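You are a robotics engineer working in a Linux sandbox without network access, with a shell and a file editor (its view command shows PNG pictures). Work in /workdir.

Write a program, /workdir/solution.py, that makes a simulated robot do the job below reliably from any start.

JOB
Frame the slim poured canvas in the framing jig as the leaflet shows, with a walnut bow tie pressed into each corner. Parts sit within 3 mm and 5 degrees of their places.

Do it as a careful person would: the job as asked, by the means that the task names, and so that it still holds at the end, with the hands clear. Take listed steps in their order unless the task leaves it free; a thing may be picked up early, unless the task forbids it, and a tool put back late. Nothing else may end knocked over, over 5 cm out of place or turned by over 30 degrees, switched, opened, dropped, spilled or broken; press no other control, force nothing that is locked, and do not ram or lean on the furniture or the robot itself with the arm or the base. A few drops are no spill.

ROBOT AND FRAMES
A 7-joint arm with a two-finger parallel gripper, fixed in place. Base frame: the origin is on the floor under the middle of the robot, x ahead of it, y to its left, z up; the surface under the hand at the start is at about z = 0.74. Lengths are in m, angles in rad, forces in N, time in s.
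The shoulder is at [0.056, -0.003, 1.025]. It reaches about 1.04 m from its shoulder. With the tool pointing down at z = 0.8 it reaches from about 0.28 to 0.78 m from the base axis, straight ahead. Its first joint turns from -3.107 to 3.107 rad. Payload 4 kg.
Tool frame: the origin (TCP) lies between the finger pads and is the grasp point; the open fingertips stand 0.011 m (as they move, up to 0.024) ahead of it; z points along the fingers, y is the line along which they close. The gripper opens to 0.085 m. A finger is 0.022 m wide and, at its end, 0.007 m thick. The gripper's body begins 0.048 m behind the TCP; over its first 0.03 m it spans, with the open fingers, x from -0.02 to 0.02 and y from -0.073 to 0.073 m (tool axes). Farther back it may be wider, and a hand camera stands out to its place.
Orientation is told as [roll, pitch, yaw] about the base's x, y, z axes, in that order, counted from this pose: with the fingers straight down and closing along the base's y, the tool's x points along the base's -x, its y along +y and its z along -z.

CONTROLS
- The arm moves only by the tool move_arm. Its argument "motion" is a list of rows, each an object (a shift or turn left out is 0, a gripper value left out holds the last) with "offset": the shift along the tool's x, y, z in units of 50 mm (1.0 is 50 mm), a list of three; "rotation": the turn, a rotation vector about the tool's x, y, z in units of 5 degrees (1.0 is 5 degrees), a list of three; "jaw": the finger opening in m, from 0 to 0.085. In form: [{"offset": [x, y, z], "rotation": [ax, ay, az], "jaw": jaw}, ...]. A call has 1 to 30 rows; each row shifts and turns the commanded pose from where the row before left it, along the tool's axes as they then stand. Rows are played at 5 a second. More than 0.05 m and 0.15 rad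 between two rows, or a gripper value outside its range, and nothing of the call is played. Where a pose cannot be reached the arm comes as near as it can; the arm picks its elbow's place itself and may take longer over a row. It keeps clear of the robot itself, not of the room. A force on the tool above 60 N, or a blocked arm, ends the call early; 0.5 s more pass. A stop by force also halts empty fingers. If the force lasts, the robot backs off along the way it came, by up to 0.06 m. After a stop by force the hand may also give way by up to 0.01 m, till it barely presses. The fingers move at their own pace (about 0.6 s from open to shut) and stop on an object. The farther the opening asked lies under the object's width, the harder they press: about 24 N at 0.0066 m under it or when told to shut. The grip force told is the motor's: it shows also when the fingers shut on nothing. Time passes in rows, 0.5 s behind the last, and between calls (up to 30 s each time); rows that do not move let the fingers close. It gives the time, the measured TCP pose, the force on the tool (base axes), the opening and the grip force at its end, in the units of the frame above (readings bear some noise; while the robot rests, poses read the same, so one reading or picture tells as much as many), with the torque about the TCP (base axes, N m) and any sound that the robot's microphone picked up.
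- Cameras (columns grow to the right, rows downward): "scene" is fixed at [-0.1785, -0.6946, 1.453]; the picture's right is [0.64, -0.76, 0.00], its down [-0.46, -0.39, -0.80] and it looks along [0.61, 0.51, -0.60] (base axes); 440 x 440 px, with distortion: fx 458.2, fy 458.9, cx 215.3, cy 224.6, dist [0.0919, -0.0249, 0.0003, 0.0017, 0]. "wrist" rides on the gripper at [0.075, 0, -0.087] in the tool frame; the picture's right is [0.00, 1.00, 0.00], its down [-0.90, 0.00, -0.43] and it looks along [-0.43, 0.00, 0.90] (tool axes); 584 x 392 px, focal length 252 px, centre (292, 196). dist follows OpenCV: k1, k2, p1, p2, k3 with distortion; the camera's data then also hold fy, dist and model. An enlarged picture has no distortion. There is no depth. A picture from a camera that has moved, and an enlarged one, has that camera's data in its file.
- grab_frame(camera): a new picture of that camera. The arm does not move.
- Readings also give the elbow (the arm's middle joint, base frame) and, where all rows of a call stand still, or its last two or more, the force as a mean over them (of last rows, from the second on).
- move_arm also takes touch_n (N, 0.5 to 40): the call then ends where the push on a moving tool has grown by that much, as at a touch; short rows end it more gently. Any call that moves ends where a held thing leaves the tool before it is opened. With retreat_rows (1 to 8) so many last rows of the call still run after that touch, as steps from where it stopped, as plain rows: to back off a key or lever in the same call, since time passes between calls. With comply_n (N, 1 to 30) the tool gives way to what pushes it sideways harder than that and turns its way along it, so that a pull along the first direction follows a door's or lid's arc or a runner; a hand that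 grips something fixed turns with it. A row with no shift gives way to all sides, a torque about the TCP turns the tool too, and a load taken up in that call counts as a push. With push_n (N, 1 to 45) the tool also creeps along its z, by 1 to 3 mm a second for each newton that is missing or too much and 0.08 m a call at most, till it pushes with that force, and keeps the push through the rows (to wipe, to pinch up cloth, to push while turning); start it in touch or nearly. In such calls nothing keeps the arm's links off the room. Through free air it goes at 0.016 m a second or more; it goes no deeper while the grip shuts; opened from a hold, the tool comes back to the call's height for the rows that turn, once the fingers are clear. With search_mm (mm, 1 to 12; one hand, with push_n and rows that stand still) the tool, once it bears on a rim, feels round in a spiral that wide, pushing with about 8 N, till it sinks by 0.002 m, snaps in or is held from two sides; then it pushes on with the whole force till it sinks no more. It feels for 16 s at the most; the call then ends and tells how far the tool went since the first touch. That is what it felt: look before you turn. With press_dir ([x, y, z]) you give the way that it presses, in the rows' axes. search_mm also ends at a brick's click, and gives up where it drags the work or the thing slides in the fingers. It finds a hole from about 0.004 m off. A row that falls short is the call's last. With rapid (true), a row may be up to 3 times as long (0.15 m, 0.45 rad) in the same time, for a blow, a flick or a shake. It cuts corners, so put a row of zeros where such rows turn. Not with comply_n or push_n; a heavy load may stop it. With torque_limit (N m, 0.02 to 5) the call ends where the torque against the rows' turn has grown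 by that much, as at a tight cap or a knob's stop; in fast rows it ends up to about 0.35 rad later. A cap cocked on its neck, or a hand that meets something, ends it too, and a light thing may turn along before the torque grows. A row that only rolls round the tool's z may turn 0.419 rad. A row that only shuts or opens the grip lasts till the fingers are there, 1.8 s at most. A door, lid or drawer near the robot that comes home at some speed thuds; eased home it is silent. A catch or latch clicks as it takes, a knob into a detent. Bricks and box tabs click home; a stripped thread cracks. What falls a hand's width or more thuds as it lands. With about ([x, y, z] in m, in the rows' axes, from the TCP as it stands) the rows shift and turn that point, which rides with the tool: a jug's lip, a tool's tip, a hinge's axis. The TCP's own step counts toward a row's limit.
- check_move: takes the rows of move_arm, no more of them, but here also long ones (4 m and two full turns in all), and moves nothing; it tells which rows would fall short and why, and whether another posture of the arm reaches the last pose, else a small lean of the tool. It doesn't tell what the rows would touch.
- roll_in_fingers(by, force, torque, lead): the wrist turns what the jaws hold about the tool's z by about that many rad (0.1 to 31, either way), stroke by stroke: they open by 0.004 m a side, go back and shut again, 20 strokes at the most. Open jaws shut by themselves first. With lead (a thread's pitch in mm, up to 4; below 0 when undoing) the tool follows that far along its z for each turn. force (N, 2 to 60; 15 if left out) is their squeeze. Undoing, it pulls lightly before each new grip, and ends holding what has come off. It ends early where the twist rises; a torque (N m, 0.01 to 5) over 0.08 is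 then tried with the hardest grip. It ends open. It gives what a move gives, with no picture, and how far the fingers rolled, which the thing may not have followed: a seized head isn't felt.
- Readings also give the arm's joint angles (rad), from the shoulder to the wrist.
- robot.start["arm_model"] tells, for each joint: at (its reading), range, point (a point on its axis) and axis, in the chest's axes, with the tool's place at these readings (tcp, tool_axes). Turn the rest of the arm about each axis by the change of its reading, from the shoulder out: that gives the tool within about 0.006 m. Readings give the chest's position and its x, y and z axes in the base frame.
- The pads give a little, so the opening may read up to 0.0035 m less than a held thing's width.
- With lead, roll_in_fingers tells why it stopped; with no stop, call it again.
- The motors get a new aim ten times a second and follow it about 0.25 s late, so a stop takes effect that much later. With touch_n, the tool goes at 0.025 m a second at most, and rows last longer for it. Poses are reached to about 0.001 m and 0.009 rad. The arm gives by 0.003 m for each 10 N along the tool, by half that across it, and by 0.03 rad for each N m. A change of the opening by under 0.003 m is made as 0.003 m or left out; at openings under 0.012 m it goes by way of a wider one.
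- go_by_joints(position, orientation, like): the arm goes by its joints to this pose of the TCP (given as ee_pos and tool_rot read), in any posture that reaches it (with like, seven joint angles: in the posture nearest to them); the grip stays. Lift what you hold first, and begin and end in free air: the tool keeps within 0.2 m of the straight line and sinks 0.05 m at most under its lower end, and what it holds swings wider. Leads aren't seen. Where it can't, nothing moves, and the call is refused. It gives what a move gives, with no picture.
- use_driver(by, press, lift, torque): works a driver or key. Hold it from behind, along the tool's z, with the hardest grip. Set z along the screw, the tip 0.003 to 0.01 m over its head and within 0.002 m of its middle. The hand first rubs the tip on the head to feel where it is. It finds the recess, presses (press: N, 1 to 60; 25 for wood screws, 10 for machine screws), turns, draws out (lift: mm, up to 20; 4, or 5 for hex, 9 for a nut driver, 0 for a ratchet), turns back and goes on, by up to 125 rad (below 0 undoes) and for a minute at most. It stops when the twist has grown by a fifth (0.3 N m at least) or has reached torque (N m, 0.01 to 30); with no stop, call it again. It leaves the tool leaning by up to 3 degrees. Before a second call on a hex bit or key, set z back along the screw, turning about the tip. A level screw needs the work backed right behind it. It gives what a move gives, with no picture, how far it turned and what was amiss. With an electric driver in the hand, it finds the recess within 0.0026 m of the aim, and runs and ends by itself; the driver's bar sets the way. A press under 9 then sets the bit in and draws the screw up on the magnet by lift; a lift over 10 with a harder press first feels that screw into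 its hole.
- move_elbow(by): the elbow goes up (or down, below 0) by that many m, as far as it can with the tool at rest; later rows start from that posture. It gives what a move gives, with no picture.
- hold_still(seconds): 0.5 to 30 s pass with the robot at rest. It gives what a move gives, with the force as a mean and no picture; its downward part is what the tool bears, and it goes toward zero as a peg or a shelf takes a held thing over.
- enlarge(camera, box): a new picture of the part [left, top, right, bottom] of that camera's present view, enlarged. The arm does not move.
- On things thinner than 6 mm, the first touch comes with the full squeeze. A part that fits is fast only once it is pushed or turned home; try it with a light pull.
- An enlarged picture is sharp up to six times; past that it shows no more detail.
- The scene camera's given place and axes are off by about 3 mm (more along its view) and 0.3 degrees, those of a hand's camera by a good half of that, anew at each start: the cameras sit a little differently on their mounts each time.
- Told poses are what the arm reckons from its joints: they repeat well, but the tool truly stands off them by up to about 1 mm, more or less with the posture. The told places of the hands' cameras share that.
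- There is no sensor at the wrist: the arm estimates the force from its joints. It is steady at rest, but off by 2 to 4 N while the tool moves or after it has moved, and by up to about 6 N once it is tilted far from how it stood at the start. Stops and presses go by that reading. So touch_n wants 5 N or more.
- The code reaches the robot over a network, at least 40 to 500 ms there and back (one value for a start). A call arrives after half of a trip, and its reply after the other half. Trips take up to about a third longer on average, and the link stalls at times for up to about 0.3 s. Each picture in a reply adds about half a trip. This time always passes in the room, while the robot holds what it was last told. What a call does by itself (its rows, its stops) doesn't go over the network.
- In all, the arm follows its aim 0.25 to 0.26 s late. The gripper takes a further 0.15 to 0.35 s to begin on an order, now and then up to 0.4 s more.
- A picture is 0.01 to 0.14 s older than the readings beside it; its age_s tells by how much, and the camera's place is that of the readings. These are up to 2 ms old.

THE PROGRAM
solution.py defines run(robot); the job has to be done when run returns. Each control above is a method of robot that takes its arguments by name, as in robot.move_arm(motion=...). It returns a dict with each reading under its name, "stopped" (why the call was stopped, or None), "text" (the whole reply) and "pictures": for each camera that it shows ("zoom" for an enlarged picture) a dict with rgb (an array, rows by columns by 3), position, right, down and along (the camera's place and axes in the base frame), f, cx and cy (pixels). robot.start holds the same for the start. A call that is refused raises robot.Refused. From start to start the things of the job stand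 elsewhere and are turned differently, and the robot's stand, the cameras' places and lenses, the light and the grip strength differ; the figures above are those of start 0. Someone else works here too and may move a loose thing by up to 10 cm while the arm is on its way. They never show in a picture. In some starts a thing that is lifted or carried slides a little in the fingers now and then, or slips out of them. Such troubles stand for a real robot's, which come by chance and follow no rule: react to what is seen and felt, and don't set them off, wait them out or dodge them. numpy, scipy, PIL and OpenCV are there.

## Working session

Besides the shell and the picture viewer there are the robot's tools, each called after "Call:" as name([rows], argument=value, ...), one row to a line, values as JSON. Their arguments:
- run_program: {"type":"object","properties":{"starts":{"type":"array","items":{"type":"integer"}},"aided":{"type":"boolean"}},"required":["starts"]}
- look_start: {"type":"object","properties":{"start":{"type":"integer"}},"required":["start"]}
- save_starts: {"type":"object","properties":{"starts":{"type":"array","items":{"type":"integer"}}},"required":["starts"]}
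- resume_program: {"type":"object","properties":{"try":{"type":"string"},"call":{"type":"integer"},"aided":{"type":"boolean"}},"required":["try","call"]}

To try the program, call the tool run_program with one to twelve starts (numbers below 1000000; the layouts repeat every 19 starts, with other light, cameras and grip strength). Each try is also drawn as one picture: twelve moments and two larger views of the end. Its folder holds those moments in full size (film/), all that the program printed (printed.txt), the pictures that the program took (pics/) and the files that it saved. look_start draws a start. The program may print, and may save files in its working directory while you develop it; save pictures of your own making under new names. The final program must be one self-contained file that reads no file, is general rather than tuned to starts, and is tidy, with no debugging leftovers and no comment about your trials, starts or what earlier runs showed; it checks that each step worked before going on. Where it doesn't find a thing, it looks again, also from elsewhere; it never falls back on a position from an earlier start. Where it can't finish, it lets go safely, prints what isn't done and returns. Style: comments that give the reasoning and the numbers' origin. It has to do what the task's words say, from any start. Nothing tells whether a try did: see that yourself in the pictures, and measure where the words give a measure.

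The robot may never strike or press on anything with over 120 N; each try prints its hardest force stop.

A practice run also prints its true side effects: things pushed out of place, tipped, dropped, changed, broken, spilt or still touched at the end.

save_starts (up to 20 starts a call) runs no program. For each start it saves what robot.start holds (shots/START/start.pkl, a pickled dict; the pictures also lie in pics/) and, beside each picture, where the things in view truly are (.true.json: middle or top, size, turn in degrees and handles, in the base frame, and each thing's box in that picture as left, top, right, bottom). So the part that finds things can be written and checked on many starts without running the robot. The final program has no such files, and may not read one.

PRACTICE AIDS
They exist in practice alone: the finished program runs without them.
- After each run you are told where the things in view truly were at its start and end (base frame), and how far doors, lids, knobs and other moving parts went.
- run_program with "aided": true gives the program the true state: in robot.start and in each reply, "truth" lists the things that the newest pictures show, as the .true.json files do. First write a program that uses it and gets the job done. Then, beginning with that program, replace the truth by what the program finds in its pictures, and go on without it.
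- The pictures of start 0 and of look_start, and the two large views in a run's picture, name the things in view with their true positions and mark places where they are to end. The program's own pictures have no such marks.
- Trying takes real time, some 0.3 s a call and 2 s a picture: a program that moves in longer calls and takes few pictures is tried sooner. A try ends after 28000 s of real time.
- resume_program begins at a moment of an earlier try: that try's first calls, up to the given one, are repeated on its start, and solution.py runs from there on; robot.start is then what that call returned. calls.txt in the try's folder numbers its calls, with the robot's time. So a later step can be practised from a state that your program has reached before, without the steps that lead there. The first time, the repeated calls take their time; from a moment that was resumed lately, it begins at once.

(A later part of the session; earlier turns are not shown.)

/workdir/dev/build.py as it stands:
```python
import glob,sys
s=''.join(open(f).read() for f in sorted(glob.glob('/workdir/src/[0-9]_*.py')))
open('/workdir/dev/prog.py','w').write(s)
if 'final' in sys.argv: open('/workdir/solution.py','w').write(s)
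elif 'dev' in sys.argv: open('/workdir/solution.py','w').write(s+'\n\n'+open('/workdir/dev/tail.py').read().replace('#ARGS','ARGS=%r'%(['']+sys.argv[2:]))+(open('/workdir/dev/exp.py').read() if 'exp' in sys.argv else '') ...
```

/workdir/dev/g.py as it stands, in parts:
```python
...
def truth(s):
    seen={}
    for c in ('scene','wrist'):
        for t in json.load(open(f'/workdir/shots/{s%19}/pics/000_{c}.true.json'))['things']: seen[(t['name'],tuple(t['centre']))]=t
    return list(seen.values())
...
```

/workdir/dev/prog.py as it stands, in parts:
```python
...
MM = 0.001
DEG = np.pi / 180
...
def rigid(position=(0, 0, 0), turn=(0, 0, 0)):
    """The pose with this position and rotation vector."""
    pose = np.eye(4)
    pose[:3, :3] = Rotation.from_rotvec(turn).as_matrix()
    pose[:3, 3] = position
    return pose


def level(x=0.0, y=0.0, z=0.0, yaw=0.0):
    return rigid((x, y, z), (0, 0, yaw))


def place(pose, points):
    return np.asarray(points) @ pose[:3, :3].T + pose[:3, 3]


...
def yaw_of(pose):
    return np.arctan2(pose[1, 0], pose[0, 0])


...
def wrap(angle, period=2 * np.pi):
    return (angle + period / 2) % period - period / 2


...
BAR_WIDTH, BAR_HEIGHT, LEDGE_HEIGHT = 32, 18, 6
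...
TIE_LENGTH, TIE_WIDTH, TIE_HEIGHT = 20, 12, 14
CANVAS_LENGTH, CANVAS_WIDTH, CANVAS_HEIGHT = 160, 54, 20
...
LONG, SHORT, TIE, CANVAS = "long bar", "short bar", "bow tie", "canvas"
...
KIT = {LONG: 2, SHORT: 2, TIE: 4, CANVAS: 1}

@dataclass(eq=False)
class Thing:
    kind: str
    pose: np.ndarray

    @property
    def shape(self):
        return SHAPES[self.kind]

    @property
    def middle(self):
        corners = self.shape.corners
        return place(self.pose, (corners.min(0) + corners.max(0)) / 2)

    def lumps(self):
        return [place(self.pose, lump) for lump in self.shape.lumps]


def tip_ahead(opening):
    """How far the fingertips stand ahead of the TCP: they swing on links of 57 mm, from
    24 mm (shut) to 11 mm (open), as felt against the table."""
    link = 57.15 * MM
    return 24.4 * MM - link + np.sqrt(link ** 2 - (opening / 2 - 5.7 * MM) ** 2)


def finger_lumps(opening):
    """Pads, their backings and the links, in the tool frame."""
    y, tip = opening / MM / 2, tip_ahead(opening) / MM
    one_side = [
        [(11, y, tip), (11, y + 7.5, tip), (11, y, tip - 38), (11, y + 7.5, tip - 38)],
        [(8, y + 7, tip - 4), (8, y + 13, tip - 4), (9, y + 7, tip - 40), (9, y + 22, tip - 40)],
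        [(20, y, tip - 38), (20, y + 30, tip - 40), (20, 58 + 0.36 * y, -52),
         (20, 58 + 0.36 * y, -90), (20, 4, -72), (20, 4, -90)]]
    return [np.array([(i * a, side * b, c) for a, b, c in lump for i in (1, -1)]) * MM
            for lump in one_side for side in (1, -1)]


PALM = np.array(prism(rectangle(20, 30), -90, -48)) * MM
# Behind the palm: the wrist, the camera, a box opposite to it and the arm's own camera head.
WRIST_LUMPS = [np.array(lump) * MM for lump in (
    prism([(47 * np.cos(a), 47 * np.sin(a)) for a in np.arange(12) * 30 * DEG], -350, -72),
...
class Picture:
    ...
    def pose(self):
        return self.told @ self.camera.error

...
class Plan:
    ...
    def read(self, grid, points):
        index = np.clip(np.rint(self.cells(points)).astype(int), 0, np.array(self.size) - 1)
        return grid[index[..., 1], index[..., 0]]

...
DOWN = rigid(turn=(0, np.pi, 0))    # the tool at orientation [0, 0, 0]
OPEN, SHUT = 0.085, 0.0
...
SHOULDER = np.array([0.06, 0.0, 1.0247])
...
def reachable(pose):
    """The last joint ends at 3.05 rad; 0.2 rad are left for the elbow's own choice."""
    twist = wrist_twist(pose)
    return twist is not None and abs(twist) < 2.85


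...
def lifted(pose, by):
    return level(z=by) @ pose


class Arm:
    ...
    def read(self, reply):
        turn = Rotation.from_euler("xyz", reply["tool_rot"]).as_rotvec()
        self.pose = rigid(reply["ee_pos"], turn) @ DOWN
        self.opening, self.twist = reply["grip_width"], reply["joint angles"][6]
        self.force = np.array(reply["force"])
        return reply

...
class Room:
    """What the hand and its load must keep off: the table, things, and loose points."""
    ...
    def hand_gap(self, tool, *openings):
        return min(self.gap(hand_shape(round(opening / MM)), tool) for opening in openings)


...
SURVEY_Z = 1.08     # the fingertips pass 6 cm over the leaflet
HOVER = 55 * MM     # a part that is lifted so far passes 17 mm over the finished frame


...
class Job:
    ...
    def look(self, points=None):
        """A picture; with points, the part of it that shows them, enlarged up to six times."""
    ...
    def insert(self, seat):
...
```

Call:
resume_program(try="011_start0", call=122)

```text
start 0: the program ran to its end; ended at 442 s after 110 calls; force stops 0; side effects: floater key0 is still touched; picture: runs/013_start0/film.png
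truly, at the start (base frame, m): long frame bar middle [0.417, 0.209, 0.749], turned -39.0 degrees; short frame bar middle [0.346, -0.338, 0.749], turned -150.0 degrees; long frame bar middle [0.564, 0.214, 0.749], turned -89.0 degrees; short frame bar middle [0.35, -0.171, 0.749], turned 121.0 degrees; walnut bow tie middle [0.359, -0.551, 0.747], turned 46.0 degrees; walnut bow tie middle [0.483, -0.378, 0.747], turned -106.0 degrees; walnut bow tie middle [0.434, -0.508, 0.747], turned 2.0 degrees; walnut bow tie middle [0.524, -0.459, 0.747], turned 69.0 degrees; slim poured canvas middle [0.662, 0.223, 0.75], turned -111.0 degrees
truly, at the end (base frame, m): long frame bar middle [0.585, -0.129, 0.761], turned 90.0 degrees; short frame bar middle [0.545, -0.037, 0.761], turned 180.0 degrees; long frame bar middle [0.504, -0.129, 0.761], turned -90.0 degrees; short frame bar middle [0.545, -0.223, 0.761], turned 0.0 degrees; walnut bow tie middle [0.592, -0.227, 0.778], turned 45.0 degrees; walnut bow tie middle [0.483, -0.378, 0.747], turned -106.0 degrees; walnut bow tie middle [0.434, -0.508, 0.747], turned 2.0 degrees; walnut bow tie middle [0.524, -0.459, 0.747], turned 69.0 degrees; slim poured canvas middle [0.662, 0.223, 0.75], turned -111.0 degrees; frame leaflet middle [0.798, -0.251, 0.873], turned -91.0 degrees; comb tine middle [0.566, -0.626, 0.773], turned -90.0 degrees; tine holder middle [0.565, -0.665, 0.754], turned -92.0 degrees
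calls 232 cpu 26
```

```bash
cd /workdir && sed -n '/^12[3-9] /,$p' runs/013_start0/notes.txt | cut -c1-340
```

```text
124 held 0.61 [0.29 0.33 -0.01 0.87 -0.05 -0.04] [0.34 0.26] [-0.66 -0.30]
127 f (0, 0) 1 [-0.15 0.20 1.70 0.06] [0.12 -0.42 -0.19 0.06] [-4.20 2.00 9.70] 1.30 None
130 held 0.63 [0.01 -0.07 -0.00 -0.76 -0.07 -0.00] [0.44 0.33] [-0.58 -0.16]
135 f (0, 0.4) 3 [-0.17 0.65 1.99 0.06] [0.11 0.02 -5.61 0.06] [0.80 0.20 1.70] 1.20 None
138 held 0.62 [0.00 0.05 -0.01 0.18 -0.08 -0.12] [0.14 -0.03] [-0.19 -0.08]
140 f (0, -0.4) 0 [-0.14 -0.23 1.58 -0.06] [-0.07 -0.93 -0.42 -0.06] [-3.50 0.80 10.20] 1.30 None
143 held 0.64 [-0.04 0.05 -0.00 -0.11 0.16 -0.00] [0.11 0.00] [-0.22 -0.07]
150 f (0, 0.8) 4 [-0.01 1.07 1.78 -0.06] [-0.01 0.79 -6.62 -0.06] [-0.60 -1.20 0.10] 1.20 None
153 held 0.62 [0.00 0.03 -0.00 0.14 0.03 -0.11] [0.02 0.25] [-0.26 0.22]
159 f (0, -0.8) 4 [0.19 -1.01 1.87 -0.17] [0.48 -1.35 -0.63 -0.17] [-3.50 2.00 10.20] 1.20 None
162 held 0.66 [-0.01 0.04 -0.00 -0.29 0.08 0.22] [0.00 0.03] [-0.26 0.01]
169 f (0.8, 0) 4 [1.26 0.74 1.77 0.05] [1.26 0.60 -5.63 0.05] [0.30 1.20 1.10] 1.20 None
172 held 0.64 [-0.00 0.00 -0.00 0.06 -0.00 -0.02] [0.68 -0.15] [0.26 -0.07]
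179 f (-0.8, 0) 4 [-0.69 0.07 1.77 0.14] [-0.62 -0.63 -0.73 0.14] [-3.50 2.10 8.70] 1.30 None
182 held 0.64 [-0.01 -0.01 -0.00 -0.45 0.02 -0.00] [0.62 -0.23] [0.25 -0.18]
185 f (0, 0) 1 [-0.04 -0.05 1.76 0.03] [0.24 -0.39 -0.74 0.03] [-3.80 0.90 8.80] 1.20 None
188 held 0.63 [-0.01 0.17 -0.00 0.61 0.06 0.02] [0.76 -0.38] [0.44 -0.49]
190 s (0, 0) 0 [0.01 -0.22 1.86 0.17] [1.08 1.76 -7.95 0.17] [-1.20 1.10 1.70] 6.90 stopped in row 3: it sank
      a turn about the tool's z of: [3.316, -4.014]|the tool went since the first touch: [-0.0009, 0.0022, -0.0071]|chest position: [-0.0002, -0.0001, 1.0247]|chest axes: [[1.0, 0.0, 0.0], [0.0, 1.0, 0.0], [0.0, 0.0, 1.0]]|stopped in row 3: it sank and bears again, or is held from two sides; the commanded pose is now the measured one
193 held 0.67 [-0.02 0.62 -0.01 0.25 0.06 -0.11] [1.42 0.65] [0.22 0.65]
196 s (0, 1) 1 [0.27 1.09 1.45 0.06] [-0.22 2.39 -7.65 0.17] [0.30 0.10 0.10] 6.30 stopped in row 3: it sank
     w a turn about the tool's z of: [3.316, -4.189]|the tool went since the first touch: [-0.002, 0.0014, -0.0062]|chest position: [-0.0002, -0.0001, 1.0247]|chest axes: [[1.0, 0.0, 0.0], [0.0, 1.0, 0.0], [0.0, 0.0, 1.0]]|stopped in row 3: it sank and bears again, or is held from two sides; the commanded pose is now the measured one
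199 held 0.70 [0.01 0.06 -0.00 -0.67 0.04 -0.11] [0.69 1.50] [0.07 1.51]
206 s (0, -1) 4 [-0.54 -1.34 1.25 -0.06] [0.30 -1.42 -2.26 -1.49] [-2.70 -2.30 8.30] 17.60 None
     nt angles: [-0.473, 0.881, -0.124, 1.325, 0.12, 0.935, -0.483]|elbow: [0.3459, -0.153, 1.2929]|joints allow a turn about the tool's z of: [3.316, -4.014]|the tool went since the first touch: [0.0002, 0.0006, -0.0003]|chest position: [-0.0004, -0.0001, 1.0247]|chest axes: [[1.0, 0.0, 0.0002], [0.0, 1.0, 0.0], [-0.0002, 0.0, 1.0]]
209 held 0.67 [-0.01 0.17 -0.00 0.21 -0.01 -0.11] [-0.25 -0.97] [-0.51 0.22]
216 s (1.3, 0.7) 4 [1.58 0.22 2.05 0.06] [0.55 3.48 -7.46 0.06] [-0.30 0.00 -0.80] 6.20 stopped in row 3: it sank
      a turn about the tool's z of: [3.316, -4.014]|the tool went since the first touch: [-0.0032, 0.0017, -0.0056]|chest position: [-0.0002, -0.0001, 1.0247]|chest axes: [[1.0, 0.0, 0.0], [0.0, 1.0, 0.0], [0.0, 0.0, 1.0]]|stopped in row 3: it sank and bears again, or is held from two sides; the commanded pose is now the measured one
219 held 0.71 [0.03 0.05 -0.00 0.02 -0.15 0.37] [0.52 1.11] [-0.06 1.15]
221 s (-1, -1.5) 0 [-1.08 -1.47 0.94 -0.09] [0.84 -2.39 -2.16 -1.23] [-2.80 1.40 7.00] 17.70 None
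     angles: [-0.454, 0.883, -0.086, 1.316, 0.086, 0.941, -0.459]|elbow: [0.349, -0.1471, 1.2929]|joints allow a turn about the tool's z of: [3.316, -4.014]|the tool went since the first touch: [0.0013, 0.001, -0.0001]|chest position: [-0.0004, 0.0, 1.0247]|chest axes: [[1.0, 0.0, 0.0002], [0.0, 1.0, -0.0001], [-0.0002, 0.0001, 1.0]]
224 held 0.72 [-0.00 -0.14 -0.01 -1.26 -0.01 -0.09] [1.08 0.43] [0.08 0.27]
231 s (0, 2) 4 [-0.79 1.76 3.16 0.22] [-0.42 1.74 -7.74 -0.91] [-2.50 -1.40 9.10] 18.10 None
     oint angles: [-0.447, 0.897, -0.068, 1.3, 0.056, 0.96, -0.428]|elbow: [0.354, -0.1471, 1.2869]|joints allow a turn about the tool's z of: [3.316, -4.014]|the tool went since the first touch: [0.0002, 0.0001, -0.0001]|chest position: [-0.0004, -0.0001, 1.0247]|chest axes: [[1.0, 0.0, 0.0002], [0.0, 1.0, 0.0], [-0.0002, 0.0, 1.0]]
```

```bash
cd /workdir
python - <<'E'
s=open('src/4_room.py').read()
a=s.index('@dataclass(eq=False)\nclass Grip')
s=s[:a]+'''@dataclass(eq=False)
class Grip:
    tool: np.ndarray    # the tool's pose in the part's frame
    width: float
    cost: float         # 0 for the grip that suits the part best
    fine: bool          # upright and shallow enough to set the part into its place


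def grips(kind):
    """The ways to take a part. The hand may pitch about the line on which the fingers close,
    which leaves the pads flat on the part and lets the arm reach farther out."""
    # Rows of (closing direction, width, heights of the fingertips over the part's foot), with
    # the best first. A bar is taken above its ledge, or above the jig's board if it lies
    # against that. The canvas and the ties sink into the frame, so they are taken by their tops.
    sides = {LONG: [(0, BAR_WIDTH, (8, 13.5))], SHORT: [(0, BAR_WIDTH, (8, 13.5))],
             CANVAS: [(0, CANVAS_WIDTH, (13.5, 5))],
             TIE: [(90, TIE_LENGTH, (7.5, 2.5)), (0, TIE_WIDTH, (2.5, 7.5))]}[kind]
    # The camera sees up to 95 mm along the tool's x, so a long bar is best taken off its middle.
    best, farthest = {LONG: (25, 75), SHORT: (0, 22), CANVAS: (0, 60), TIE: (0, 0)}[kind]
    shifts = sorted({best, *range(-farthest, farthest + 1, 15 if farthest > 30 else 11)})
    # A tie may have fallen on its side or end; pitching the hand through stands it up again.
    pitches = range(-180, 180, 15) if kind == TIE else range(-45, 46, 15)
    middle = TIE_HEIGHT / 2 if kind == TIE else 12
    found = []
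    for (direction, width, heights), flip, shift, pitch in itertools.product(
            sides, (0, 180), shifts, pitches):
        lean = wrap(pitch, 90) * DEG
        for rank, height in enumerate(heights):
            # The lower corner of the 22 mm wide fingertip comes down to that height.
            back = (height + 11 * abs(np.sin(lean)) - middle) / np.cos(lean)
            if back > 5 and pitch:
                continue
            tool = (level(z=middle * MM, yaw=(direction + flip) * DEG) @ level(x=-shift * MM)
                    @ rigid(turn=(0, pitch * DEG, 0)) @ DOWN
                    @ level(z=-back * MM - tip_ahead(width * MM)))
            fine = (pitch == 0 and width == sides[0][1] and abs(shift - best) <= 45
                    and (rank == 0 or kind in (LONG, SHORT)))
            cost = abs(shift - best) / 40 + abs(lean) / (20 * DEG) + (height > 7) * (not fine) / 2
            found.append(Grip(tool, width * MM, cost + rank * fine, fine))
    return found


GRIPS = {kind: grips(kind) for kind in KIT}
HOVER = 50 * MM     # a part that is lifted so far passes 18 mm over the frame and its ties


@dataclass(eq=False)
class Hold:
    """A grip on a part as it lies."""
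    part: Thing
    grip: Grip
    skew: float         # the hand's yaw against the part's; the pads then turn the part square
    opening: float      # of the fingers as they come down
    cost: float

    @property
    def tool(self):
        tool = self.part.pose @ self.grip.tool
        tips = rigid(place(tool, (0, 0, tip_ahead(self.grip.width))))
        return tips @ level(yaw=self.skew) @ inv(tips) @ tool


def usable(tool):
    """Within reach, also from straight above, and leaning by no more than 50 degrees."""
    return tool[2, 2] < -np.cos(50 * DEG) and reachable(tool) and reachable(lifted(tool, HOVER))


def holds(part, room, fine, skews=(0,)):
    """The grips on the part for which the hand has reach and room, the best first."""
    found = []
    for grip, skew in itertools.product(GRIPS[part.kind], skews):
        hold = Hold(part, grip, skew, 0.0, grip.cost + abs(skew) / (12 * DEG))
        tool = hold.tool
        if (fine and not grip.fine) or not usable(tool):
            continue
        across = grip.width / np.cos(skew) + 22 * MM * abs(np.tan(skew))
        # 7 mm a side take up any error in the part's place; 3 mm do after a close look.
        for spare in (14 * MM, 6 * MM):
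            gap = room.hand_gap(tool, across + spare, grip.width)
            if gap > 1.2 * MM and across + spare < OPEN:
                hold.opening = across + spare
                hold.cost += max(0, 5 - gap / MM) / 2 + (14 - spare / MM) / 8
                found.append(hold)
                break
    return sorted(found, key=lambda hold: hold.cost)
'''
open('src/4_room.py','w').write(s)
s=open('src/5_job.py').read()
s=s.replace("HOVER = 55 * MM     # a part that is lifted so far passes 17 mm over the finished frame\n","")
open('src/5_job.py','w').write(s)
E
python dev/build.py; cat > dev/t_plan.py <<'E'
import sys,time; sys.path.insert(0,'dev')
import g
from prog import *
KN={'long':LONG,'short':SHORT,'walnut':TIE,'slim':CANVAS}
def world(s):
    parts=[]
    for t in g.truth(s):
        k=KN.get(t['name'].split()[0])
        if k:
            p=level(*t['centre'][:2],.74,(t['yaw']+180*(k==CANVAS))*DEG)
            if k in(LONG,SHORT): p=p@level(y=-.006)
            if not any(norm(q.pose[:2,3]-p[:2,3])<.004 for q in parts): parts.append(Thing(k,p))
    return parts
if __name__=='__main__':
  for s in range(19):
    parts=world(s); o=[]
    for p in parts:
        room=Room([q for q in parts if q is not p],np.zeros((0,3)))
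        if holds(p,room,True): continue
        for sk in ((0,),(-15,15),(-30,30),(-45,45)):
            h=holds(p,room,False,np.array(sk)*DEG)
            if h: break
        x,y=p.middle[:2]-SHOULDER[:2]
        o.append(f"{p.kind}:r{np.hypot(x,y):.3f} rel{wrap(yaw_of(p.pose)-np.arctan2(y,x),np.pi)/DEG:.0f} "+(f"skew{h[0].skew/DEG:.0f} lean{np.arccos(-h[0].tool[2,2])/DEG:.0f} n{len(h)}" if h else 'NONE'))
    print(s,len(parts),' | '.join(o))
E
python dev/t_plan.py
```

```text
0 9 
1 9 bow tie:r0.730 rel-51 skew0 lean15 n16 | bow tie:r0.283 rel10 skew0 lean15 n16
2 9 canvas:r0.822 rel-63 skew15 lean30 n24
3 9 bow tie:r0.874 rel-52 skew0 lean45 n2
4 9 bow tie:r0.785 rel-15 skew0 lean15 n6 | canvas:r0.792 rel-18 skew0 lean15 n46
5 9 bow tie:r0.730 rel-11 skew0 lean15 n12 | bow tie:r0.871 rel-66 skew0 lean30 n4 | canvas:r0.813 rel-78 skew30 lean30 n36
6 9 short bar:r0.777 rel-52 skew0 lean15 n18 | bow tie:r0.793 rel48 skew0 lean30 n8
7 9 short bar:r0.269 rel88 skew0 lean15 n51
8 9 bow tie:r0.798 rel39 skew0 lean30 n8
9 9 short bar:r0.827 rel-46 skew0 lean30 n4
10 9 bow tie:r0.766 rel-51 skew0 lean15 n16 | canvas:r0.766 rel-23 skew0 lean15 n56
11 9 short bar:r0.836 rel-58 skew15 lean30 n8 | canvas:r0.793 rel9 skew0 lean15 n25
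12 9 
13 9 short bar:r0.840 rel80 skew-45 lean30 n10 | bow tie:r0.792 rel-72 skew0 lean15 n6
14 9 canvas:r0.820 rel32 skew0 lean30 n42
15 9 short bar:r0.793 rel-62 skew0 lean30 n6
16 9 short bar:r0.809 rel-23 skew0 lean15 n18 | canvas:r0.739 rel-83 skew15 lean15 n82
17 9 canvas:r0.756 rel-78 skew15 lean15 n46
18 9 long bar:r0.763 rel39 skew0 lean15 n60 | bow tie:r0.746 rel-69 skew0 lean15 n14
```

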